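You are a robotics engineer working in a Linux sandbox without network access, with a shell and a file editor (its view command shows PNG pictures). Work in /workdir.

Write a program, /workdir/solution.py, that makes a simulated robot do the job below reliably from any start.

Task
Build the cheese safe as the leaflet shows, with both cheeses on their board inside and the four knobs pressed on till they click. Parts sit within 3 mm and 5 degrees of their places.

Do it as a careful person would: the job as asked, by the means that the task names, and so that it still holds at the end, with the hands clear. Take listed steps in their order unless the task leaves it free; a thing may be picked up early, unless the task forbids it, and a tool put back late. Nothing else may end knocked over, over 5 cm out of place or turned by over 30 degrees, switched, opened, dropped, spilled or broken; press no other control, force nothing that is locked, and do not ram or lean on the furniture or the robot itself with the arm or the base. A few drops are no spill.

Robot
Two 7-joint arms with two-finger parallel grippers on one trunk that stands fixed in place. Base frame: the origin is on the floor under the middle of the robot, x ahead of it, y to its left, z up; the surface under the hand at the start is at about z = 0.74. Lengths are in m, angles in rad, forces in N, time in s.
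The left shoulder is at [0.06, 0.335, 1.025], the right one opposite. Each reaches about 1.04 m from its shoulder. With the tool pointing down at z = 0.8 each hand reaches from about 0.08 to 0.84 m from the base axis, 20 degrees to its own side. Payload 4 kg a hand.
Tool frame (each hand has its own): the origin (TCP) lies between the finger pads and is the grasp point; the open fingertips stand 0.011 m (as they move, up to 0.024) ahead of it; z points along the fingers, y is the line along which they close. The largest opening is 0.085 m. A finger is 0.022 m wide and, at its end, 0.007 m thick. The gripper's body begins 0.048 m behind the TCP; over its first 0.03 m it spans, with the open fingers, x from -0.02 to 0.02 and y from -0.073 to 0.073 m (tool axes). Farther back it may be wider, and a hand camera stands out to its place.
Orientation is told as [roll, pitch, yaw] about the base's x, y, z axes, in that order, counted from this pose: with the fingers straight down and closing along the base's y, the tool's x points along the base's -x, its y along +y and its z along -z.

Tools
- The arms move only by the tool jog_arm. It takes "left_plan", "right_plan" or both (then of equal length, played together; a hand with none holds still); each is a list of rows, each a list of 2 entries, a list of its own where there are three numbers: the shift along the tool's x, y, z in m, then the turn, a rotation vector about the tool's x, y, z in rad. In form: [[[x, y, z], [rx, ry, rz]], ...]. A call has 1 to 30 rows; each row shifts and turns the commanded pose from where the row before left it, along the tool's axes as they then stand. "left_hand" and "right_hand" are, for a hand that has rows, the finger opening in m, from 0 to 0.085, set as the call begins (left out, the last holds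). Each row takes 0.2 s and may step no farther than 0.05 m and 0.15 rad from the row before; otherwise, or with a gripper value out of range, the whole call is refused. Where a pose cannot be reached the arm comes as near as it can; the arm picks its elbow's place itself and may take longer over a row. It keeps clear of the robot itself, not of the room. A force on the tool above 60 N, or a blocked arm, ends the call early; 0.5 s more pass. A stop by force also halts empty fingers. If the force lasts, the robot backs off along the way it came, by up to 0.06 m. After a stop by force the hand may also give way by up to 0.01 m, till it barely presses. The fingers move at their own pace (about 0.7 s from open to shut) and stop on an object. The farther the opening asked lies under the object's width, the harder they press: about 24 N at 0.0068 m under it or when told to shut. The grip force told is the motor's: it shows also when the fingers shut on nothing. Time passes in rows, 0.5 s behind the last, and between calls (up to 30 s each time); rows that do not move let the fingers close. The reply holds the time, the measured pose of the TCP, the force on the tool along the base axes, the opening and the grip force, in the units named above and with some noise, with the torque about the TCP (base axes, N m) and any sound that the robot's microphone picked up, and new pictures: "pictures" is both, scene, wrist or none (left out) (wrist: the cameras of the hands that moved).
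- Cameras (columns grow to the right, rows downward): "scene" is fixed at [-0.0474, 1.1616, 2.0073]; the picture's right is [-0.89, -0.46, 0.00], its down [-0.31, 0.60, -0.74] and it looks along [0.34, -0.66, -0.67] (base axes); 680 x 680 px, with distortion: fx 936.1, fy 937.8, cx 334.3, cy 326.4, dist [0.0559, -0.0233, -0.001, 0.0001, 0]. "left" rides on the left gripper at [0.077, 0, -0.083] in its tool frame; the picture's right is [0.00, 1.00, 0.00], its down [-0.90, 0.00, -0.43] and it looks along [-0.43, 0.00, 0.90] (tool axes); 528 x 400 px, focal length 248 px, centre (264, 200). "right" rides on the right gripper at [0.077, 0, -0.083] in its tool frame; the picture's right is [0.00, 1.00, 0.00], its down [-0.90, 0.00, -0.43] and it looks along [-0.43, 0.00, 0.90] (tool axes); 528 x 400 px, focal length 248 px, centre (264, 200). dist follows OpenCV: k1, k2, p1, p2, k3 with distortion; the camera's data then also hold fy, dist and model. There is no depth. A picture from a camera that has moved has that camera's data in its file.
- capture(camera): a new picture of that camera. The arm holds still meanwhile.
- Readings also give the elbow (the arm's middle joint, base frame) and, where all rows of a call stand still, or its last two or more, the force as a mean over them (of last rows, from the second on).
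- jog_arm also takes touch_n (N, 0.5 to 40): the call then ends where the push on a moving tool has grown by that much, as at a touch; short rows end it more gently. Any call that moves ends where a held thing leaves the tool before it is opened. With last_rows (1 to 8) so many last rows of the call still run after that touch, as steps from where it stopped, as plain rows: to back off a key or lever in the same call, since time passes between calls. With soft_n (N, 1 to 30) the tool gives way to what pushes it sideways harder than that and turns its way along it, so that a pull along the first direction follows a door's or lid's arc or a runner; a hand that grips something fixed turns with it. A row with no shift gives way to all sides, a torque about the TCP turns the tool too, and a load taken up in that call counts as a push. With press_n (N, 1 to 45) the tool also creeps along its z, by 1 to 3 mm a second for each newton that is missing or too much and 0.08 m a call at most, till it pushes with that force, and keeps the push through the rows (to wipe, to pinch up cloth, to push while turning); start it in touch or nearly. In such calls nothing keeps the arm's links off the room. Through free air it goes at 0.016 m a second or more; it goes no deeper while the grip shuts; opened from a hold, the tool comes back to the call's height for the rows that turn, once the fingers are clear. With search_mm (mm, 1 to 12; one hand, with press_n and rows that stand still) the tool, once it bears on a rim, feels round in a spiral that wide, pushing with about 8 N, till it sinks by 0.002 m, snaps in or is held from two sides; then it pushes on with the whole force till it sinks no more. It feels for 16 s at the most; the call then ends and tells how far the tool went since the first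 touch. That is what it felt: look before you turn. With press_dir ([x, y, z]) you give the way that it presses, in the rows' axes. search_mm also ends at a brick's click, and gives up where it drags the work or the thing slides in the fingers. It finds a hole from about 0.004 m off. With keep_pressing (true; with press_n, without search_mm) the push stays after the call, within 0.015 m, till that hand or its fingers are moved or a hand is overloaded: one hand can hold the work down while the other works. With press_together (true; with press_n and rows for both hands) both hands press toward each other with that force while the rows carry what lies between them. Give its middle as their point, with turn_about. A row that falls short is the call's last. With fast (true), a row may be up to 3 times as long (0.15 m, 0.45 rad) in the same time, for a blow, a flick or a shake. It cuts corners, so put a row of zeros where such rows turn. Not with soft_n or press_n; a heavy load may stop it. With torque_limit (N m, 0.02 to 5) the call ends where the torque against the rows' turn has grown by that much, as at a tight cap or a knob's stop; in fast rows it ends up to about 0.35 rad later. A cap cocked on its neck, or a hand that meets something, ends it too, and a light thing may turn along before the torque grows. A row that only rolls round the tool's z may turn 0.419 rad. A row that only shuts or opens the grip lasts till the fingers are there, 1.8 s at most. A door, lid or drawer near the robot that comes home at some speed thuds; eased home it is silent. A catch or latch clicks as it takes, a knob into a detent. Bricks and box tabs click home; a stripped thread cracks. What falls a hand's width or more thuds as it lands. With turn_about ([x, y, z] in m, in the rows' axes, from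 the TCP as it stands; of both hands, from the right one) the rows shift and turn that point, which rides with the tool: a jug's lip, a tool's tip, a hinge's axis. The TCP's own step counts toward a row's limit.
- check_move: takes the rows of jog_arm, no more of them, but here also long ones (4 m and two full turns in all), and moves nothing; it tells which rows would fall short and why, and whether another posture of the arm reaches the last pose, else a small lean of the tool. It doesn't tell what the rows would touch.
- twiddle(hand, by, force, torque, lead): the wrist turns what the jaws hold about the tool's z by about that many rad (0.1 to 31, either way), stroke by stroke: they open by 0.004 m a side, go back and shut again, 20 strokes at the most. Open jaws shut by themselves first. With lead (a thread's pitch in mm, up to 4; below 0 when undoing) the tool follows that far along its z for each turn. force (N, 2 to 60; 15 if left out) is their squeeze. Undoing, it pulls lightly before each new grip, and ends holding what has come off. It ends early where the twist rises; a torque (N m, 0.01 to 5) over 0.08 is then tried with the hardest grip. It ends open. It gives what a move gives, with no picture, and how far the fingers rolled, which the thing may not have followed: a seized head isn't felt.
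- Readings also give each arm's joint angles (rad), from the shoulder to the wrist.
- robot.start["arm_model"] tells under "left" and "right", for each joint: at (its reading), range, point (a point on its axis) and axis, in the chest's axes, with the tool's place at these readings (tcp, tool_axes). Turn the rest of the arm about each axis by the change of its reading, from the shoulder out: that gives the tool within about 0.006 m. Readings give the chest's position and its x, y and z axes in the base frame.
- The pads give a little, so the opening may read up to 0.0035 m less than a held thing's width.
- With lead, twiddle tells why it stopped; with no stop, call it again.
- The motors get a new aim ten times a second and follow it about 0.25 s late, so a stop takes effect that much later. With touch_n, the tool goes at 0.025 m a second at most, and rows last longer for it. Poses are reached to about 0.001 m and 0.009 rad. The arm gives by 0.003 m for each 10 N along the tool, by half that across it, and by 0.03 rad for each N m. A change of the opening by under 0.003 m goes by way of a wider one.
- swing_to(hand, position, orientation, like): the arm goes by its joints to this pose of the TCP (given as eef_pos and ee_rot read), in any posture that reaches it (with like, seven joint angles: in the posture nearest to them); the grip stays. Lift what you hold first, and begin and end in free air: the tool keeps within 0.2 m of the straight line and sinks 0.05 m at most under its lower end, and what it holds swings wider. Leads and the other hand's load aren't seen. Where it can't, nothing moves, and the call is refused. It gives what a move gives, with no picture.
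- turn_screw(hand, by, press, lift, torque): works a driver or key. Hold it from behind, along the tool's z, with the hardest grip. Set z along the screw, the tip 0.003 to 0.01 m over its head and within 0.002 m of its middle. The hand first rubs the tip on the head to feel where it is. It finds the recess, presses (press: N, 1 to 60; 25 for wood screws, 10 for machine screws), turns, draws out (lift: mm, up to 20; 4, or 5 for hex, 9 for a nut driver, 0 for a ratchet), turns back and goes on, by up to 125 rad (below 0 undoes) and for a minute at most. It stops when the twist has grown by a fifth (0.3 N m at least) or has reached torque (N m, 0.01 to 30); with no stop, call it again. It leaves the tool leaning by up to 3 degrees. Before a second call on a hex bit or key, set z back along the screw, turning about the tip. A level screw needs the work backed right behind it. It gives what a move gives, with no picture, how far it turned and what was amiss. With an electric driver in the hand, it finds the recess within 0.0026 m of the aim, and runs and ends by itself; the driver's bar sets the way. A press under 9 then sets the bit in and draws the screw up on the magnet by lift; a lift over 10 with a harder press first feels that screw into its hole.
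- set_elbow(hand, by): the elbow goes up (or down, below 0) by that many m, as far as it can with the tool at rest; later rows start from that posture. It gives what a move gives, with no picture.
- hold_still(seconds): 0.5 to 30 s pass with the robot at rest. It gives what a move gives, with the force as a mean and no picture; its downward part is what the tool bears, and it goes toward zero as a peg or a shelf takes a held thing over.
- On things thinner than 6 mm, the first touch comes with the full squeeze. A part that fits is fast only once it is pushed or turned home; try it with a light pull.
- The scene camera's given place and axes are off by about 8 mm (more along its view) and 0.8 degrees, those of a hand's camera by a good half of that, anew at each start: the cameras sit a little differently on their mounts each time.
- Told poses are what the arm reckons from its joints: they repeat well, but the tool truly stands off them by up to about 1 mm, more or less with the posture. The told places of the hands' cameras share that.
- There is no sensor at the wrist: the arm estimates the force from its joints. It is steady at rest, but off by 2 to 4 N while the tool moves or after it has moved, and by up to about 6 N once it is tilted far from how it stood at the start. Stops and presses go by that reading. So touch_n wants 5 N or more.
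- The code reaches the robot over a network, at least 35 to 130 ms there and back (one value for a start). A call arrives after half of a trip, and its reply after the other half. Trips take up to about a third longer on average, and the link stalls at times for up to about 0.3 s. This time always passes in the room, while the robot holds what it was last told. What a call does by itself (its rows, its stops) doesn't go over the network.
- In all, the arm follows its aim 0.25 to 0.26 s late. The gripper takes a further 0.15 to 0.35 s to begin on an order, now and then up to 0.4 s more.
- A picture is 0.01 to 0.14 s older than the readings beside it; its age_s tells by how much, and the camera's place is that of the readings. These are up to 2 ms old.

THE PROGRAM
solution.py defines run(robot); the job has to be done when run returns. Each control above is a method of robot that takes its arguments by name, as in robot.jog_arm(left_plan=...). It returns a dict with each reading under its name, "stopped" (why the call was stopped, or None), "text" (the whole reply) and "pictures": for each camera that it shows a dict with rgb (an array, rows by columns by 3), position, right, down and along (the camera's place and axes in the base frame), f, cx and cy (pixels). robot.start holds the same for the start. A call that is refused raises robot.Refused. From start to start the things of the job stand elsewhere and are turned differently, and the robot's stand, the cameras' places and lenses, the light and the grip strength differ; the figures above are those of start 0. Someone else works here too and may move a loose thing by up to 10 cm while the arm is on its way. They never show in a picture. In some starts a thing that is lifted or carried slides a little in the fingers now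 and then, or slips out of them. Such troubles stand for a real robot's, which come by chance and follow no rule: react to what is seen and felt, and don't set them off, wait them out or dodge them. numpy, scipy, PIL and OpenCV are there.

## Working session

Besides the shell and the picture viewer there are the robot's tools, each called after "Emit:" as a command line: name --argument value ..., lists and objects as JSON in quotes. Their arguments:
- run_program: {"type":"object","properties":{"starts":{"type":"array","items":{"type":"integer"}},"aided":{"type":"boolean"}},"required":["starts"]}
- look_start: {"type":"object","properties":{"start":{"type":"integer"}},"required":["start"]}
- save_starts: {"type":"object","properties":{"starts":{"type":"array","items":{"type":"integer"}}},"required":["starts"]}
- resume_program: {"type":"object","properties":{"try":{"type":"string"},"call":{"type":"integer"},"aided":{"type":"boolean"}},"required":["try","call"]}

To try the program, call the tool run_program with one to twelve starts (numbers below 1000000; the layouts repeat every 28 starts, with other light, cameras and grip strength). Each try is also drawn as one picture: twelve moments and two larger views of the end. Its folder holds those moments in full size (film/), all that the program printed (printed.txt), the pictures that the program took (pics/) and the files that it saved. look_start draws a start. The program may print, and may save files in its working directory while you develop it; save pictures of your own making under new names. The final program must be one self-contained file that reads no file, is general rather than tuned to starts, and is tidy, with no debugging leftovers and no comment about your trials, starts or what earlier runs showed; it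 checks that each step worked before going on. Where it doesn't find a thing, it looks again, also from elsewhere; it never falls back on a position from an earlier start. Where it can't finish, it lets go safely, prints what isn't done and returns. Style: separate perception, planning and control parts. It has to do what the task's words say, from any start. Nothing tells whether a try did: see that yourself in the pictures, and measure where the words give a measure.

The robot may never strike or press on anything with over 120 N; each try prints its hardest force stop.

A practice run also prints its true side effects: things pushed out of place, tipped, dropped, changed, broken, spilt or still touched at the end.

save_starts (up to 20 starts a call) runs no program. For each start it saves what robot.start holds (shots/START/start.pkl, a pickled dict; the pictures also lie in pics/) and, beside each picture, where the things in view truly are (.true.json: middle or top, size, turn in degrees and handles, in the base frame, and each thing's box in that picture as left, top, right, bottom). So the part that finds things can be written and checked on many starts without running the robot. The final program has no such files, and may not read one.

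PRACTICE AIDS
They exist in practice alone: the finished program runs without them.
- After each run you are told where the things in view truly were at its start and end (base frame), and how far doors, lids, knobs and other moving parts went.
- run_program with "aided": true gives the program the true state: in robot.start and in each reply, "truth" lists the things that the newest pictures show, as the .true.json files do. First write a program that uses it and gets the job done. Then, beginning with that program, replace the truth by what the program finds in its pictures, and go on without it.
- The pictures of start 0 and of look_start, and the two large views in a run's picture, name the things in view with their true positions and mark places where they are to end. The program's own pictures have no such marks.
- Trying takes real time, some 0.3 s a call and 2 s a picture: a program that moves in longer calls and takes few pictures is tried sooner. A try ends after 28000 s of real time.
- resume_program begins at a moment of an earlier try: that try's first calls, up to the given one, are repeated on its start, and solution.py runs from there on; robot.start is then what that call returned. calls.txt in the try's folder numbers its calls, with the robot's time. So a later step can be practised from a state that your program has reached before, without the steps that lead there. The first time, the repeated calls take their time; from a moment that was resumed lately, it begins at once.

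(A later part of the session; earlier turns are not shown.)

```bash
cd /workdir/dev; sed -n 1,420p src/30_perception.py
```

```text
# ======================================================================================
# Perception
# ======================================================================================

# Each material as soft ranges of hue (degrees), saturation and value, with the table's colour as the standard.
TABLE_COLOUR = np.array([1.0, 0.85, 0.42])
MATERIALS = {
    "table": ((37, 40, 55, 60), (0.2, 0.3, 1, 2), (0.2, 0.35, 9, 10)),
    "dark": ((-60, -40, 26, 34), (0.03, 0.1, 1, 2), (0.03, 0.08, 0.65, 0.95)),
    "light": ((18, 24, 38, 41), (0.15, 0.25, 1, 2), (0.45, 0.7, 9, 10)),
    "grey": ((15, 22, 38, 41), (0.1, 0.2, 1, 2), (0.1, 0.25, 0.85, 1.1)),
    "green": ((50, 60, 170, 190), (0.05, 0.12, 1, 2), (0.03, 0.1, 9, 10)),
    "white": ((-170, -150, 70, 110), (-2, -1, 0.18, 0.3), (0.45, 0.7, 9, 10)),
}
LOOKS_ALIKE = {"dark": {"dark", "grey", None}, "light": {"light", "grey", "dark", None}, "green": {"green"}, "white": {"white"}}

# How far a thing may be from where it is thought to be: shifts, then turns, along a frame's axes.
ON_TABLE = np.array([6 * MM, 6 * MM, 0.5 * MM, 3e-3, 3e-3, 5 * DEG])
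UNMOVED = np.array([1.5 * MM, 1.5 * MM, 0.5 * MM, 3e-3, 3e-3, 0.5 * DEG])
SEATED = np.array([0.7 * MM, 0.7 * MM, 0.5 * MM, 6e-3, 6e-3, 2 * DEG])
ASKEW = np.array([3 * MM, 3 * MM, 3 * MM, 0.04, 0.04, 4 * DEG])
ROUGHLY = np.array([9 * MM, 9 * MM, 7 * MM, 4e-3, 4e-3, 3 * DEG])
HELD = np.array([1 * MM, 0.7 * MM, 0.7 * MM, 5e-3, 8e-3, 5e-3])
ROLLED = np.array([1 * MM, 0.7 * MM, 1 * MM, 0.06, 0.02, 5e-3])
SUNK = np.array([3 * MM, 0.7 * MM, 3 * MM, 8e-3, 0.015, 5e-3])
SLID = np.array([3 * MM, 0.7 * MM, 3 * MM, 8e-3, 0.05, 5e-3])
OTHER_ARM = np.array([2.5 * MM, 2.5 * MM, 2.5 * MM, 2e-3, 2e-3, 4e-3])
MOUNT = np.array([5 * MM, 5 * MM, 9 * MM, 9e-3, 9e-3, 9e-3])

# The shares of a thing's outline on edges at which it is gone, may be there, is likely to be, and surely is.
GONE, FOUND, LIKELY, SURE = 0.3, 0.4, 0.5, 0.62


def sample(image, pixels):
    """The image at a two-dimensional array of pixel places."""
    return cv2.remap(image, pixels.astype(np.float32), None, cv2.INTER_LINEAR, borderMode=cv2.BORDER_REPLICATE)


class Camera:
    """What is learnt of a hand camera: how it sits off its told place, and its colour cast."""

    def __init__(self):
        self.mount = np.eye(4)
        self.balance = None

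    def balance_on(self, rgb):
        red, green, blue = colours = rgb[::4, ::4].reshape(-1, 3).T
        yellow = (blue < 0.62 * green) & (red < 1.32 * green) & (red > 0.95 * green) & (green > 50)
        if not yellow.any():
            raise Mishap("the table isn't in sight")
        self.balance = (TABLE_COLOUR / np.median(colours[:, yellow], axis=1)).astype(np.float32)


class View:
    """A picture of a hand camera, with the place it was taken from and the fingers that stand in it."""

    def __init__(self, picture, camera, tool, opening):
        self.rgb = picture["rgb"].astype(np.float32)
        self.camera, self.tool, self.hand = camera, tool, finger_boxes(opening)
        axes = np.array([picture["right"], picture["down"], picture["along"]]).T
        self.told = pose(picture["position"], turn(turn_vector(axes)))
        self.focal, self.middle = picture["f"], np.array([picture["cx"], picture["cy"]]) - 0.5
        self.size = np.array(self.rgb.shape[1::-1])
        if camera.balance is None:
            camera.balance_on(self.rgb)

    @property
    def pose(self):
        return self.told @ self.camera.mount

    @property
    def eye(self):
        return self.pose[:3, 3]

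    def project(self, points):
        local = apply(inverse(self.pose), points)
        return local[..., :2] / np.maximum(local[..., 2:], MM) * self.focal + self.middle

    def rays(self, pixels):
        return np.insert((pixels - self.middle) / self.focal, 2, 1, axis=-1) @ self.pose[:3, :3].T

    def meet(self, pixels, z):
        """Where the rays through some pixels come down to a height."""
        rays = self.rays(pixels)
        return self.eye + rays * ((z - self.eye[2]) / np.minimum(rays[..., 2], -1e-3))[..., None]

    def framed(self, pixels):
        return ((pixels > 2) & (pixels < self.size - 3)).all(axis=-1)

    def shows(self, points, things=()):
        """Which points lie in the picture with neither the hand nor one of the things before them."""
        seen = self.framed(self.project(points))
        for frame, boxes, grow in [(self.tool, self.hand, MM)] + [(t.pose, t.shape.boxes, -0.2 * MM) for t in things]:
            into = inverse(frame)
            seen[seen] = ~blocked(boxes, apply(into, points[seen]), apply(into, self.eye), grow)
        return seen

    def pixels(self, step=1):
        """A grid over the picture."""
        return np.stack(np.meshgrid(*[np.arange(step // 2, side, step) for side in self.size]), -1)

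    def depths(self, things):
        """For each pixel, how far along the view the nearest of the things is."""
        pixels = self.pixels(2)
        rays, nearest = self.rays(pixels).reshape(-1, 3), 9.0
        for thing in things:
            ahead = crossings(thing.shape.boxes, apply(inverse(thing.pose), self.eye), rays @ thing.pose[:3, :3])
            nearest = np.minimum(nearest, ahead.min(axis=1))
        return cv2.resize(nearest.reshape(pixels.shape[:2]), tuple(self.size), interpolation=cv2.INTER_NEAREST)

    def open_pixels(self, things, materials=None):
        """1 where the picture is taken up neither by the hand nor by the things, or those of their solids that are
        of certain materials."""
        pixels = self.pixels(4)
        seen = self.shows(self.eye + self.rays(pixels).reshape(-1, 3) * 0.2).reshape(pixels.shape[:2])
        mask = np.ones(self.size[::-1], np.float32)
        solids = [(material, apply(thing.pose, cloud)) for thing in things for material, cloud in thing.shape.clouds]
        for material, cloud in sorted(solids, key=lambda solid: solid[1][:, 2].max()):
            ahead = cloud[(cloud - self.eye) @ self.pose[:3, 2] > 0.02]
            if len(ahead):
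                hull = cv2.convexHull(self.project(ahead).round().astype(np.int32))
                cv2.fillConvexPoly(mask, hull, int(materials is not None and material not in materials))
        return cv2.erode(mask * cv2.resize(seen.astype(np.float32), tuple(self.size)), np.ones((5, 5)))

    @cached_property
    def materials(self):
        """For each material, how much each pixel looks like it."""
        balanced = cv2.GaussianBlur(self.rgb, (0, 0), 0.7) * self.camera.balance
        hue, saturation, value = cv2.split(cv2.cvtColor(balanced, cv2.COLOR_RGB2HSV))
        channels = (np.where(hue > 190, hue - 360, hue), saturation, value)
        return {name: np.prod([np.interp(channel, limits, (0, 1, 1, 0)) for channel, limits in zip(channels, ranges)],
                              axis=0).astype(np.float32) for name, ranges in MATERIALS.items()}


class Chart:
    """The materials that some views show in level planes over a rectangle, leaving out the known things."""

    CELL = 3 * MM

    def __init__(self, views, low, high, known=()):
        self.views = [(view, view.open_pixels(known)) for view in views]
        self.grid = np.stack(np.meshgrid(*[np.arange(a, b, self.CELL) for a, b in zip(low, high)]), -1)

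    def layer(self, material, z):
        total, weight = 0, 0.3
        for view, open_pixels in self.views:
            pixels = view.project(np.insert(self.grid, 2, z, axis=-1))
            seen = view.framed(pixels) * sample(open_pixels, pixels)
            total, weight = total + seen * sample(view.materials[material], pixels), weight + seen
        return (total / weight).astype(np.float32)

    def table(self, z):
        """The outline of the table top, as a rectangle."""
        yellow = cv2.morphologyEx((self.layer("table", z) > 0.5).astype(np.uint8), cv2.MORPH_OPEN, np.ones((3, 3)))
        labels = ndimage.label(yellow)[0]
        sizes = np.bincount(labels.ravel(), yellow.ravel())
        return cv2.boxPoints(cv2.minAreaRect(self.grid[sizes[labels] > 0.25 * sizes.max()].astype(np.float32)))

    def stencils(self, things):
        """For each material and height: plus on the top faces of the things, minus on a band round them."""
        half = int(max(np.abs(thing.skin[:, :2]).max() for thing in things) / self.CELL) + 6
        faces = []
        for thing in things:
            for index, (material, box) in enumerate(zip(thing.shape.materials, thing.shape.boxes)):
                square = index < thing.shape.squares
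                points = apply(thing.pose, box_corners(box) if square else thing.shape.hoops)
                hull = cv2.convexHull(np.round((points[:, :2] / self.CELL + half) * 16).astype(np.int32))
                mask = cv2.fillConvexPoly(np.zeros((2 * half + 1, 2 * half + 1), np.uint8), hull, 1, shift=4)
                height = points[:, 2].max() - (0 if square else np.ptp(points[:, 2]) / 3)
                faces.append((material, round(height, 3), mask))
        stencils = {}
        for key in {face[:2] for face in faces if face[0]}:
            own = np.max([mask for *face, mask in faces if tuple(face) == key], axis=0)
            above = np.max([mask * (z > key[1]) for _, z, mask in faces], axis=0)
            inside, band = own > above, cv2.dilate(own, np.ones((9, 9))) > own
            if inside.any():
                stencils[key] = (inside / inside.sum() - band / band.sum()).astype(np.float32)
        return stencils

    def search(self, things, yaws):
        """The places that suit a group of things which stands round the z axis: (score, move), the best first."""
        layers, scores = {}, []
        for yaw in yaws:
            stencils = self.stencils([thing.moved(upright(yaw=yaw)) for thing in things])
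            layers.update({key: self.layer(*key) for key in stencils if key not in layers})
            scores.append(np.mean([cv2.filter2D(layers[key], -1, stencil, borderType=cv2.BORDER_CONSTANT)
                                   for key, stencil in stencils.items()], axis=0))
        best, which = np.max(scores, axis=0), np.argmax(scores, axis=0)
        peaks = map(tuple, np.argwhere((best == ndimage.maximum_filter(best, 9)) & (best > 0.15)))
        places = [(best[at], upright(*self.grid[at], 0, yaws[which[at]])) for at in peaks]
        return sorted(places, key=lambda place: -place[0])


class Clues:
    """How much each pixel of a view speaks for a thing: by its colour, and by edges that no known thing accounts for."""

    WAYS = 8

    def __init__(self, bench, thing, view):
        known, material = bench.besides(thing), thing.shape.materials[0]
        self.view, self.maps = view, {}
        self.depths = (view.depths(known) + 4 * MM) * (view.open_pixels(bench.named("leaflet")) > 0.5)
        ground = view.meet(view.pixels(), bench.height)[..., :2] - bench.outline.mean(axis=0)
        sides = np.roll(bench.outline, 1, axis=0) - bench.outline
        on_table = (np.abs(ground @ unit(sides).T) < np.linalg.norm(sides, axis=1) / 2 - 12 * MM).all(axis=2)
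        own, telling = view.materials[material], view.open_pixels(known, LOOKS_ALIKE[material]) * on_table
        self.colour = (own * (0.15 + 0.85 * telling) - 0.6 * (1 - own)).astype(np.float32)
        self.lines = self.new_lines(known, on_table & (self.depths > 0))
        self.leads = (np.maximum(self.colour - 0.2, 0) * (self.depths > 0)
                      + own * cv2.blur(np.max(self.lines, axis=0), (9, 9)) + 1e-9)

    def new_lines(self, known, wanted):
        """The edge pixels that lie on no outline of a known thing, in one map for each way that they may run."""
        smooth = cv2.GaussianBlur(self.view.rgb, (0, 0), 1.1)
        across, down = cv2.Sobel(smooth, -1, 1, 0), cv2.Sobel(smooth, -1, 0, 1)
        lines = cv2.Canny(across.astype(np.int16), down.astype(np.int16), 24, 48, L2gradient=True) * wanted
        cv2.polylines(lines, Edges(self.view, known, (), 0).strokes.round().astype(np.int32), False, 0, 4)
        doubled = np.angle(-np.sum((across + 1j * down) ** 2, axis=2))
        return [((np.cos(doubled - 2 * np.pi * way / self.WAYS) > 0.7) & (lines > 0)).astype(np.float32)
                for way in range(self.WAYS)]

    def blurred(self, blur):
        """The colour map and the line maps for a thing that is off by some pixels; crowded lines count for less."""
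        if blur not in self.maps:
            near = [np.minimum(2.5 * blur * cv2.GaussianBlur(lines, (0, 0), blur), 1) for lines in self.lines]
            self.maps[blur] = np.array([cv2.GaussianBlur(self.colour, (0, 0), blur),
                                        *[lines - cv2.GaussianBlur(lines, (0, 0), 4 + 2 * blur) for lines in near]])
        return self.maps[blur]

    def read(self, points, directions, blur):
        """The colour clue at some points, or the line clue for edges through them; zero where they are hidden."""
        view, frame = self.view, self.view.pose.astype(np.float32)
        x, y, depth = np.moveaxis((points - frame[:3, 3]) @ frame[:3, :3], -1, 0)
        x, y = x / np.maximum(depth, MM), y / np.maximum(depth, MM)
        column, row = (np.clip(at * view.focal + middle + 0.5, 0, side - 1).astype(int)
                       for at, middle, side in zip((x, y), view.middle.tolist(), view.size.tolist()))
        layer = 0
        if directions is not None:
            right, down, along = np.moveaxis(directions @ frame[:3, :3], -1, 0)
            layer = 1 + np.round(np.arctan2(down - y * along, right - x * along) / np.pi * self.WAYS).astype(int) % self.WAYS
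        return self.blurred(blur)[layer, row, column] * (depth < self.depths[row, column])


class Swarm:
    """Searches some views for a thing in any pose."""

    def __init__(self, bench, thing, views):
        self.floor, self.shape = bench.height, thing.shape
        self.random = np.random.default_rng(0)
        self.clues = [Clues(bench, thing, view) for view in views]
        self.paint = self.random.permutation(self.shape.paint) - self.shape.centre
        self.edges = self.random.permutation(self.shape.edges) - np.r_[self.shape.centre, 0, 0, 0]

    def scores(self, rotations, centres, blur, count=None):
        """How much the views speak for the thing, for each rotation and place of its centre, by so many samples."""
        def turned_by(vectors):
            return (rotations.reshape(-1, 3) @ vectors[:count].T).reshape(len(rotations), 3, -1).swapaxes(1, 2).astype(np.float32)

        centres = centres[:, None].astype(np.float32)
        paint, edges, ways = turned_by(self.paint) + centres, turned_by(self.edges[:, :3]) + centres, turned_by(self.edges[:, 3:])
        return sum(clues.read(paint, None, blur).mean(axis=1) + 3 * clues.read(edges, ways, blur).sum(axis=1) / max(edges.shape[1], 1)
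                   for clues in self.clues)

    def credit(self, place):
        return self.scores(place[None, :3, :3], apply(place, self.shape.centre)[None], 1.5)[0]

    def above_table(self, rotations, centres):
        hull = self.shape.hoops[::3] if self.shape.symmetry == 0 else box_corners(self.shape.boxes[0])
        lowest = self.floor - (rotations[:, 2] @ (hull - self.shape.centre).T).min(axis=1)
        return np.c_[centres[:, :2], np.maximum(centres[:, 2], lowest)]

    def scatter(self, clues, count):
        """Random poses, most of them low and with a level edge, that put some of the paint on a promising pixel."""
        random, view, weights = self.random, clues.view, clues.leads.ravel().astype(float)
        chosen = random.choice(len(weights), count, p=weights / weights.sum())
        hits = view.meet(np.c_[chosen % view.size[0], chosen // view.size[0]], self.floor + 0.18 * random.random(count) ** 2.5)
        quarters = np.c_[random.integers(2, size=count), random.integers(4, size=count), 4 * random.random(count)]
        askew = random.normal(size=(count, 3)) * random.choice((0, 0, 0.2), (count, 1))
        quarters[:, 1] += random.random(count) * (random.random(count) < 0.5)
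        rotations = (Rotation.from_rotvec(askew) * Rotation.from_euler("zxz", quarters * np.pi / 2)).as_matrix()
        spots = random.choice(self.paint, count)
        return rotations, self.above_table(rotations, hits - np.einsum("nij,nj->ni", rotations, spots))

    def distinct(self, rotations, centres, scores, count, distance):
        """The indices of the best few poses of which no two are alike."""
        spreads = rotations * self.shape.size ** 2 @ rotations.swapaxes(1, 2) / (4 * self.shape.size.max())
        order = np.argsort(-scores)[:6000]
        traits, kept = np.c_[centres, spreads.reshape(-1, 9)][order], []
        while len(order) and len(kept) < count:
            kept.append(order[0])
            apart = np.linalg.norm(traits - traits[0], axis=1) > distance
            order, traits = order[apart], traits[apart]
        return kept

    def search(self):
        """The poses that suit the views best."""
        shares = np.sqrt([clues.leads.sum() for clues in self.clues])
        counts = shares / shares.sum() * (250000 if self.shape.symmetry else 30000)
        seeds = [self.scatter(clues, int(count) + 1) for clues, count in zip(self.clues, counts)]
        rotations, centres = map(np.concatenate, zip(*seeds))
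        scores = np.concatenate([self.scores(rotations[at:at + 9999], centres[at:at + 9999], 5, 16)
                                 for at in range(0, len(centres), 9999)])
        for spread, blur, count in ((9, 5, 400), (7, 4, 300), (5, 3, 200), (4, 3, 100), (3, 2, 50), (2, 1.5, 30)):
            best = self.distinct(rotations, centres, scores, count, 10 * MM)
            rotations, centres = rotations[best], centres[best]
            for _ in range(3):
                rotations, centres = np.repeat(rotations, 24, axis=0), np.repeat(centres, 24, axis=0)
                steps = self.random.normal(size=(len(centres), 6)) * spread * MM * (np.arange(len(centres)) % 24 > 0)[:, None]
                rotations = rotations @ Rotation.from_rotvec(steps[:, 3:] / self.shape.radii / 2).as_matrix()
                centres = self.above_table(rotations, centres + steps[:, :3] / 2)
                scores = self.scores(rotations, centres, blur, 48)
                best = scores.reshape(-1, 24).argmax(axis=1) + np.arange(0, len(scores), 24)
                rotations, centres, scores = rotations[best], centres[best], scores[best]
        return [pose(centres[index], rotations[index]) @ pose(-self.shape.centre)
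                for index in self.distinct(rotations, centres, scores, 5, 12 * MM) if scores[index] > 0.4 * scores.max()]

    def guises(self, place):
        """The poses at a place that the colours can't tell apart."""
        if self.shape.symmetry:
            return [place] if self.shape.reversible else [place, place @ self.shape.flip]
        attitudes = [np.eye(3), turn(np.pi * X), *[turn(yaw * DEG * Z) @ turn(85 * DEG * X) for yaw in range(0, 360, 24)]]
        return [place] + [pose(apply(place, self.shape.centre), attitude) @ pose(-self.shape.centre) for attitude in attitudes]


class Edges:
    """The edges that a view should show of some things, and the picture's contrast across each sample of them."""

    STEP = 0.5

    def __init__(self, view, things, others, reach):
        self.view = view
        rows = [np.empty((0, 6))]
        for thing in things:
            local = thing.shape.outline(apply(inverse(thing.pose), view.eye))
            points = apply(thing.pose, local[:, :3])
            seen = view.shows(points, [other for other in (*things, *others) if other is not thing])
            rows.append(np.c_[points, local[:, 3:] @ thing.pose[:3, :3].T][seen])
        self.points, directions = np.hsplit(np.vstack(rows), 2)
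        pixels = view.project(self.points)
        along = unit(view.project(self.points + 1e-4 * directions) - pixels)
        self.strokes = view.project(self.points[:, None] + np.array([-5 * MM, 5 * MM])[:, None] * directions[:, None])
        across = along[:, ::-1] * (-1, 1)
        self.slopes = np.stack([np.sum((view.project(self.points + 1e-5 * axis) - pixels) * across, axis=1) / 1e-5
                                for axis in (X, Y, Z)], axis=1)
        self.offsets = np.arange(-np.ceil(reach) - 1, np.ceil(reach) + 1.1, self.STEP)
        self.contrast = np.zeros((len(pixels), len(self.offsets)))
        if len(pixels):
            lines = pixels[:, None] + self.offsets[:, None] * across[:, None]
            colours = sum(sample(view.rgb, lines + shift * along[:, None]) for shift in (-1.5, -0.5, 0.5, 1.5)) / 4
            change = ndimage.gaussian_filter1d(colours, 1.2, axis=1, order=1) / self.STEP
            self.contrast = np.linalg.norm(change, axis=2) * view.framed(lines)
        self.crests = np.zeros_like(self.contrast)
        left, middle, right = self.contrast[:, :-2], self.contrast[:, 1:-1], self.contrast[:, 2:]
        self.crests[:, 1:-1] = ((middle >= left) & (middle > right)) * middle ** 2 / (middle ** 2 + 8 ** 2)

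    def jacobian(self, frame):
        """How the samples move across their edges, in pixels, as the things shift and turn along a frame's axes."""
        return np.c_[self.slopes @ frame[:3, :3], np.cross(self.points - frame[:3, 3], self.slopes) @ frame[:3, :3]]

    def nearest(self, expected, width):
        """For each sample the offset of the best edge near the expected offset, and how far it is trusted."""
        trust = self.crests * np.exp(-0.5 * ((self.offsets - expected[:, None]) / width) ** 2)
        rows, index = np.arange(len(trust)), np.clip(trust.argmax(axis=1), 1, len(self.offsets) - 2)
        left, middle, right = (self.contrast[rows, index + step] for step in (-1, 0, 1))
        fine = np.clip(0.5 * (left - right) / np.minimum(left - 2 * middle + right, -1e-9), -1, 1)
        return self.offsets[index] + self.STEP * fine, trust[rows, index]


def best_step(edges, jacobians, slack):
    """The step on a grid over the loosest directions that lays the most samples on edges."""
    pixels = 2 * slack * np.sqrt(np.mean(np.vstack(jacobians) ** 2, axis=0))
    counts = np.clip(np.round(pixels / 1.5), 0, 8).astype(int)
    counts[np.argsort(pixels)[:2]] = 0
    while np.prod(2 * counts + 1) > 6000:
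        counts[np.argmin(np.where(counts > 0, pixels / np.maximum(counts, 1), np.inf))] -= 1
    grid = np.array(list(itertools.product(*[np.arange(-n, n + 1) / max(n, 1) for n in counts])))
    blur = max(np.max(pixels / np.maximum(counts, 1) * (counts > 0)) / 2, 0.75)
    score = 0
    for edge, jacobian in zip(edges, jacobians):
        near = np.exp(-0.5 * ((edge.offsets[:, None] - edge.offsets) / blur) ** 2)
        chance = np.minimum(edge.crests @ near, 1)
        chance[:, [0, -1]] = 0
        index = np.round((jacobian @ (2 * slack * grid).T - edge.offsets[0]) / edge.STEP).astype(int)
        score = score + np.take_along_axis(chance, np.clip(index, 0, len(edge.offsets) - 1), axis=1).sum(axis=0)
    return 2 * slack * grid[np.argmax(score * (1 - 0.03 * np.sum(grid ** 2, axis=1)))]


def settle_on_edges(edges, jacobians, slack, drift, widths):
    """The step that lays the samples on their edges, by least squares; drift is how far things have come already."""
    step, weight = np.zeros(len(slack)), min(1, 25 * len(slack) / sum(len(edge.points) for edge in edges))
    for width in widths:
        normal, pull = np.diag(slack ** -2.0), -drift / slack ** 2
        for edge, jacobian in zip(edges, jacobians):
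            offsets, trust = edge.nearest(jacobian @ step, width)
            trust = trust * weight
            normal, pull = normal + jacobian.T @ (trust[:, None] * jacobian), pull + jacobian.T @ (trust * offsets)
        step = np.linalg.solve(normal, pull)
    return step


@dataclass
class Fit:
    """How things have to move to lie on their edges, the share of samples that then do, and their number.

    With too few samples in view a fit tells nothing: it is neither good nor bad.
    """
    change: np.ndarray
    support: float
    samples: int
    telling: bool = False

    @property
    def good(self):
        return self.telling and self.support > FOUND

    @property
    def bad(self):
        return self.telling and self.support <= FOUND
```

```bash
cd /workdir/dev; sed -n 421,692p src/30_perception.py; cat src/40_linkage.py
```

```text
    @property
    def merit(self):
        return self.support * self.telling

    def after(self, start):
        """The same fit, for the things as they were before they were moved by start."""
        return replace(self, change=self.change @ start)


def fit(things, views, others, frame, slack):
    """Fits things, as one rigid group, to the edges in some views."""
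    drift, change = np.zeros(6), np.eye(4)
    size = max(np.linalg.norm(thing.skin - frame[:3, 3], axis=1).max() for thing in things)
    for widths in (None, (2, 1.5, 1, 1), (1, 0.7, 0.7, 0.7)):
        moved, edges = [thing.moved(change) for thing in things], []
        for view in views:
            scale = view.focal / np.linalg.norm(things[0].centre - view.eye)
            reach = 4 if widths else min(2.5 * scale * (slack[:3].max() + size * slack[3:].max()) + 3, 60)
            edges.append(Edges(view, moved, others, reach))
        samples = sum(len(edge.points) for edge in edges)
        if samples < 8:
            return Fit(np.eye(4), 0, samples)
        jacobians = [edge.jacobian(change @ frame) for edge in edges]
        step = settle_on_edges(edges, jacobians, slack, drift, widths) if widths else best_step(edges, jacobians, slack)
        drift, change = drift + step, change @ frame @ twist(step) @ inverse(frame)
    support = sum(edge.nearest(jacobian @ step, 0.8)[1].sum() for edge, jacobian in zip(edges, jacobians)) / samples
    return Fit(change, support, samples, samples >= (14 if things[0].shape is KNOB else 25))


def calibrate(camera, views, groups):
    """Finds how a camera sits on its hand from groups of things seen from several sides; gives the groups' heights."""
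    slack = np.r_[MOUNT, np.tile(ROUGHLY * (1, 1, 0.5, 1, 1, 1), len(groups))]
    frames = [group[0].pose for group in groups]
    camera.mount, sightings = np.eye(4), []
    for view, (index, group) in itertools.product(views, enumerate(groups)):
        found = fit(group, [view], sum(groups[:index] + groups[index + 1:], []), frames[index], ROUGHLY)
        if found.samples >= 60 and found.support > FOUND:
            sightings.append((view, index, inverse(view.told) @ found.change @ frames[index]))

    def placed(drift):
        return twist(drift[:6]), [frame @ twist(step) for frame, step in zip(frames, drift[6:].reshape(-1, 6))]

    def misfit(drift):
        mount, poses = placed(drift)
        errors = [(view.told @ mount @ seen - poses[index])[:3] * (0.06, 0.06, 0, 1) for view, index, seen in sightings]
        return np.r_[np.ravel(errors) / MM, drift / slack]

    drift = least_squares(misfit, np.zeros(len(slack)), loss="soft_l1", x_scale=slack).x
    for widths in ((2, 2, 1.5, 1), (1, 0.7, 0.7)):
        camera.mount, poses = placed(drift)
        moved = [[thing.moved(now @ inverse(was)) for thing in group] for group, now, was in zip(groups, poses, frames)]
        edges, jacobians = [], []
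        for view, index, _ in sightings:
            edges.append(Edges(view, moved[index], sum(moved[:index] + moved[index + 1:], []), 5))
            jacobian = np.zeros((len(edges[-1].points), len(groups) + 1, 6))
            jacobian[:, 0], jacobian[:, index + 1] = -edges[-1].jacobian(view.pose), edges[-1].jacobian(poses[index])
            jacobians.append(jacobian.reshape(-1, len(slack)))
        drift = drift + settle_on_edges(edges, jacobians, slack, drift, widths)
    camera.mount, poses = placed(drift)
    return [poses[index][2, 3] for _, index, _ in sightings]


class Bench:
    """What is known of the table and of the things on it."""

    AREA = (0.25, -0.9), (1.15, 0.7)

    def __init__(self):
        self.height = 0.74
        self.outline = None
        self.things = []

    def named(self, *names):
        return [thing for thing in self.things if thing.name in names]

    def family(self, thing):
        """A thing and all that it carries."""
        return [thing] + [member for other in self.things if other.holder is thing for member in self.family(other)]

    def besides(self, *things):
        """The other things whose places are known."""
        return [other for other in self.things if other not in things and not other.astray]

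    def move(self, thing, change):
        for member in self.family(thing):
            member.pose = change @ member.pose

    def margin(self, point):
        """How far a point lies inside the table's outline."""
        return cv2.pointPolygonTest(self.outline, (float(point[0]), float(point[1])), True)

    def places(self, group, views, known, area=AREA):
        """Where the colours suggest that a group of things stands, as it now rests: (score, move), the best first."""
        leader = group[0]
        home = upright(*-leader.centre[:2])
        turns = leader.shape.symmetry if len(group) == 1 and tilt_of(leader.pose) < 0.1 else 1
        yaws = np.arange(0, 360 / turns, 6) * DEG if turns else [0]
        places = Chart(views, *area, known).search([thing.moved(home) for thing in group], yaws)
        middle, least = leader.skin.mean(axis=0), 0.4 * leader.shape.size[:2].min()
        return [(score, move @ home) for score, move in places if self.margin(apply(move @ home, middle)) > least]

    def find(self, group, views, known, area=AREA):
        """The best fit of a group of things at or near the places that suit its colours."""
        slack = np.maximum(ON_TABLE, np.r_[group[0].shape.size[:2] / 20, np.zeros(4)])

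        def fit_from(move):
            moved = [thing.moved(move) for thing in group]
            return fit(moved, views, known, upright(*moved[0].centre, yaw_of(moved[0].pose)), slack).after(move)

        places = self.places(group, views, known, area)[:6]
        best, merit = Fit(np.eye(4), 0, 0), 0
        for score, move in places:
            if score > max(merit, 0.6 * places[0][0]):
                found = fit_from(move)
                if found.support < SURE:
                    others = [shifted(move, turn(angle * DEG * Z) @ X * 14 * MM) for angle in range(0, 360, 60)]
                    others += [turned(move, np.pi * Z, apply(move, group[0].centre))] * (group[0].shape is POST_RACK)
                    found = fit_from(max(found, *map(fit_from, others), key=lambda found: found.merit).change)
                if score * found.support > merit:
                    best, merit = found, score * found.support
        return best

    def face_grooves(self, post, views):
        """Turns a post's model by quarter turns till its grooves lie where the views show dark strips."""
        strip = np.array([(11, 0, z) for z in range(30, 101, 10)] + [(8, 0, POST_TOP + 0.1)] * 3) * MM
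        darkness = np.zeros(4)
        for quarter, view in itertools.product(range(4), views):
            frame = post.pose @ upright(yaw=quarter * np.pi / 2)
            points = apply(frame, strip[:, None] + np.outer((-7.2, 0, 7.2), Y) * MM)
            seen = view.shows(points.reshape(-1, 3), [post, *self.besides(post)]).reshape(-1, 3).all(axis=1)
            pixels = view.project(points)
            left, middle, right = np.log(sample(view.rgb, pixels).sum(axis=2) + 20).T
            width = np.linalg.norm(pixels[:, 0] - pixels[:, 2], axis=1)
            darkness[quarter] += np.sum(seen * width * (np.clip(np.minimum(left, right) - middle, 0, 0.5) - 0.15))
        post.pose = post.pose @ upright(yaw=np.argmax(darkness + np.roll(darkness, -1) + (5, 0, 0, 0)) * np.pi / 2)

    def calibrate(self, views, landmarks):
        """Finds how the cameras sit on the hands, and how high the table is."""
        own_views = {view.camera: [other for other in views if other.camera is view.camera] for view in views}
        self.height = np.median(sum([calibrate(camera, own, landmarks) for camera, own in own_views.items()], []))

    def discover(self, views):
        """Calibrates the cameras and finds all things in the views; tells which it can't find."""
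        self.things, self.outline = [], Chart(views, *self.AREA).table(self.height)
        landmarks = []
        for group in kit(self.height)[:5]:
            for _, move in self.places(group, views, sum(landmarks, []))[:1]:
                landmarks.append([thing.moved(move) for thing in group])
        self.calibrate(views, landmarks)
        missing = []
        for group in kit(self.height):
            found = self.find(group, views, self.things)
            if found.merit < LIKELY:
                missing.append(group[0].name)
                continue
            self.things += group
            self.move(group[0], found.change)
        standing = [thing for thing in self.things if not thing.holder]
        self.calibrate(views, [self.family(thing) for thing in standing[:5]])
        for thing in standing:
            self.track(thing, views)
        for post in self.named("post"):
            self.face_grooves(post, views)
        return missing

    def track(self, thing, views, lead=0.1):
        """Refits a thing, with all that it carries, near where it is thought to be."""
        if not (thing.holder or thing.fallen):
            self.move(thing, upright(*thing.pose[:2, 3], self.height, yaw_of(thing.pose)) @ inverse(thing.pose))
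        group = [member for member in self.family(thing) if member is thing or not member.astray]
        slacks = (SEATED, ASKEW) if thing.holder or thing.fallen else (UNMOVED, ON_TABLE)
        return self.accept(thing, *[fit(group, views, self.besides(*group), thing.pose, slack) for slack in slacks], lead)

    def track_held(self, thing, views, pads, rolls):
        """Refits a thing that may have rolled between the pads, slid down, or swung about them."""
        others, rounded = self.besides(thing), thing.shape.symmetry == 0
        firm = fit([thing], views, others, pads, ROLLED if rolls else HELD)
        slid = Fit(np.eye(4), 0, 0)
        for swings in [(0,)] if rounded else [(0, -0.15, 0.15), np.r_[-1.2:-0.25:0.15, 0.3:1.25:0.15]]:
            if max(firm.merit, slid.merit) < (0.55 if slid.samples else 0.85):
                for sink, swing in itertools.product((-6, 2, 10, 18, 26), swings):
                    start = turned(pose(-sink * MM * lane(pads)), swing * pads[:3, 1], pads[:3, 3])
                    found = fit([thing.moved(start)], views, others, pads, SUNK if rounded else SLID).after(start)
                    slid = max(slid, found, key=lambda found: found.merit)
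        return self.accept(thing, firm, slid)

    def accept(self, thing, likely, unlikely, lead=0.1):
        """Moves a thing by the likely fit, unless the other one is better by some lead; gives the chosen fit."""
        lead *= 0.5 if likely.bad else 1.5 if thing.holder else 1
        found = unlikely if unlikely.good and unlikely.support > likely.support + lead else likely
        if found.good:
            self.move(thing, found.change)
        return found

    def support_at(self, part, place, views):
        """How well the views agree with a part at a certain pose."""
        return fit([Thing(part.name, part.shape, place)], views, self.besides(part), place, SEATED).merit

    def track_guide(self, guide, drawn, view):
        """Refits a part that guides another, starting from its drawn place, if enough of it is in view."""
        change = drawn @ inverse(guide.pose)
        found = fit([guide.moved(change)], [view], self.besides(guide), drawn, SEATED)
        if found.good and found.samples >= 40:
            guide.pose = found.change @ drawn

    def discord(self, thing, view):
        """The fit of a thing, which one arm has measured, to a view from the other arm."""
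        group = self.family(thing)
        return fit(group, [view], self.besides(*group), pose(group[-1].centre), OTHER_ARM)

    def relocate(self, thing, views, distance):
        """Searches the views for a thing that has been moved by up to that distance; tells whether it is found."""
        group = self.family(thing)
        reach = distance + np.linalg.norm(thing.shape.size[:2]) / 2
        found = self.find(group, views, self.besides(*group), (thing.centre[:2] - reach, thing.centre[:2] + reach))
        if found.merit > LIKELY:
            self.move(thing, found.change)
        return found.merit > LIKELY

    def sightings(self, part, views):
        """Where a part may be, with the merit of each place: in its haunts, upright on the table, or lying in any way."""
        others, shape = self.besides(part), part.shape
        for holder, offset in (part.haunt, *part.haunts):
            trial = Thing(part.name, shape, holder.pose @ offset if holder else offset, holder)
            slacks = (SEATED, ASKEW) if holder or tilt_of(trial.pose) > 0.1 else (UNMOVED, ON_TABLE)
            found = self.accept(trial, *[fit([trial], views, others, trial.pose, slack) for slack in slacks])
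            yield found.merit + (0.1 if holder else 0.02), trial
        if not shape.slender:
            trial = Thing(part.name, shape, upright(z=self.height))
            found = self.find([trial], views, others)
            yield found.merit + 0.02, trial.moved(found.change)
        swarm, slack = Swarm(self, part, views), np.r_[np.full(3, 2.5 * MM), 2.5 * MM / shape.radii]
        for guise in itertools.chain(*map(swarm.guises, swarm.search())):
            trial = Thing(part.name, shape, guise)
            for _ in range(2):
                found = fit([trial], views, others, trial.pose @ pose(shape.centre), slack)
                trial = trial.moved(found.change)
            yield found.merit, trial

    def recover(self, part, views):
        """Searches the views for a part that may have fallen; tells whether it is found."""
        sightings = [(merit - 0.12 * any(np.linalg.norm(trial.centre - point) < 0.03 for point in part.mirages), trial)
                     for merit, trial in self.sightings(part, views)]
        merit, best = max(sightings, key=lambda sighting: sighting[0])
        if merit < LIKELY + 0.05:
            return False
        part.pose = best.pose @ part.shape.flip if part.shape.reversible and best.pose[2, 2] < 0 else best.pose
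        standing = tilt_of(part.pose) < 0.2 and part.skin[:, 2].min() < self.height + 3 * MM
        part.holder, part.fallen = best.holder, not (standing or best.holder)
        if part.shape is POST:
            self.face_grooves(part, views)
        if not part.holder:
            self.track(part, views)
        return True

    def misses(self, thing, views):
        """Whether a thing isn't where it should be; unless its holder keeps it fast, it is refitted too."""
        if not thing.holder or thing.shape is CHEESE:
            return self.track(thing, views).bad
        found = fit([thing], views, self.besides(thing), thing.pose, SEATED)
        return found.samples >= 50 and found.support < GONE

    def review(self, views, distance=0.5):
        """Brings all things that the views show up to date; tells which of those that are astray it can't find."""
        for thing in sorted(self.things, key=lambda thing: (thing.name in PARTS, thing.astray)):
            if thing.astray or self.misses(thing, views):
                if thing.name in PARTS:
                    thing.astray &= not self.recover(thing, views)
                else:
                    thing.astray &= not (self.track(thing, views).merit > LIKELY or self.relocate(thing, views, distance))
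        return [thing.name for thing in self.things if thing.astray]


# ======================================================================================
# Planning
# ======================================================================================

class Linkage:
    """The joints of one arm: where they put the tool, and which angles reach a pose."""

    REACH = 0.726
    WRIST = 0.31
    BENT = np.array([0, 0.6, 0, 1.3, 0, 1.2, 0])
    ELBOW_UP = np.array([1, 1, 0, 1, 1, 1, 1])

    def __init__(self, model, chest):
        self.rest = np.array(model["at"])
        self.low, self.high = np.array(model["range"]).T
        self.points = apply(chest, model["point"])
        self.axes = unit(np.array(model["axis"]) @ chest[:3, :3].T)
        self.tool = chest @ pose(model["tcp"], turn(turn_vector(np.array(model["tool_axes"]).T)))
        self.shoulder = self.points[1]

    def chain(self, angles):
        """The tool's pose, and the axis and a point of each joint."""
        rotation, shift, axes, points = np.eye(3), np.zeros(3), [], []
        for axis, point, change in zip(self.axes, self.points, angles - self.rest):
            axes.append(rotation @ axis)
            points.append(rotation @ point + shift)
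            rotation = rotation @ turn(axis * change)
            shift = points[-1] - rotation @ point
        return pose(shift, rotation) @ self.tool, np.array(axes), np.array(points)

    def forward(self, angles):
        """The tool's pose and its Jacobian."""
        tool, axes, points = self.chain(angles)
        return tool, np.vstack([np.cross(axes, tool[:3, 3] - points).T, axes.T])

    def bones(self, angles):
        """Points along the arm, from the elbow to the back of the fingers."""
        tool, _, points = self.chain(angles)
        return np.vstack([np.linspace(points[3], points[5], 8), np.linspace(points[5], apply(tool, -0.06 * Z), 8)])

    def solve(self, target, angles, joints=np.ones(7)):
        """The angles nearest to the given ones that reach the target, or None."""
        for _ in range(40):
            tool, jacobian = self.forward(angles)
            error = np.r_[target[:3, 3] - tool[:3, 3], turn_vector(target[:3, :3] @ tool[:3, :3].T)]
            if np.abs(error).max() < 1e-3:
                return angles
            jacobian = jacobian * joints
            step = jacobian.T @ np.linalg.solve(jacobian @ jacobian.T + 1e-5 * np.eye(6), error)
            angles = angles + step * min(1, 0.5 / np.abs(step).max())
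        return None

    def allows(self, angles):
        margin = np.array([0.1, 0.1, 0.1, 0.02, 0.1, 0.08, 0.15])
        return angles is not None and np.all((angles > self.low + margin) & (angles < self.high - margin))

    def follows(self, path, angles):
        """Whether the joints stay in their ranges along a path."""
        for target in path:
            angles = self.solve(target, angles)
            if angles is None or np.any((angles < self.low + 0.015) | (angles > self.high - 0.015)):
                return False
        return True

    def posture(self, target):
        """The elbow-up angles that reach the target, or None."""
        if np.linalg.norm(self.stretch(target)) > self.REACH + 2 * MM:
            return None
        angles = self.BENT.copy()
        angles[0] = (self.bearing(target) - self.bearing(self.forward(angles)[0])) * self.axes[0, 2]
        tool, jacobian = self.forward(angles)
        angles[6] = wrapped(yaw_of(target @ inverse(tool))) * np.sign(jacobian[5, 6])
        angles = self.solve(target, angles, self.ELBOW_UP)
        return wrapped(angles) if angles is not None and self.allows(wrapped(angles)) else None

    def stretch(self, tool):
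        """From the shoulder to the wrist."""
        return tool[..., :3, 3] - self.WRIST * tool[..., :3, 2] - self.shoulder

    def bearing(self, tool):
        stretch = self.stretch(tool)
        return np.arctan2(stretch[..., 1], stretch[..., 0])

    def eased(self, tool):
        """The pose, leaned about its TCP as little as it takes to come within reach."""
        for _ in range(60):
            stretch = self.stretch(tool)
            if np.linalg.norm(stretch) <= self.REACH:
                break
            tool = turned(tool, unit(np.cross(tool[:3, 2], stretch)) * DEG, tool[:3, 3])
        return tool
```

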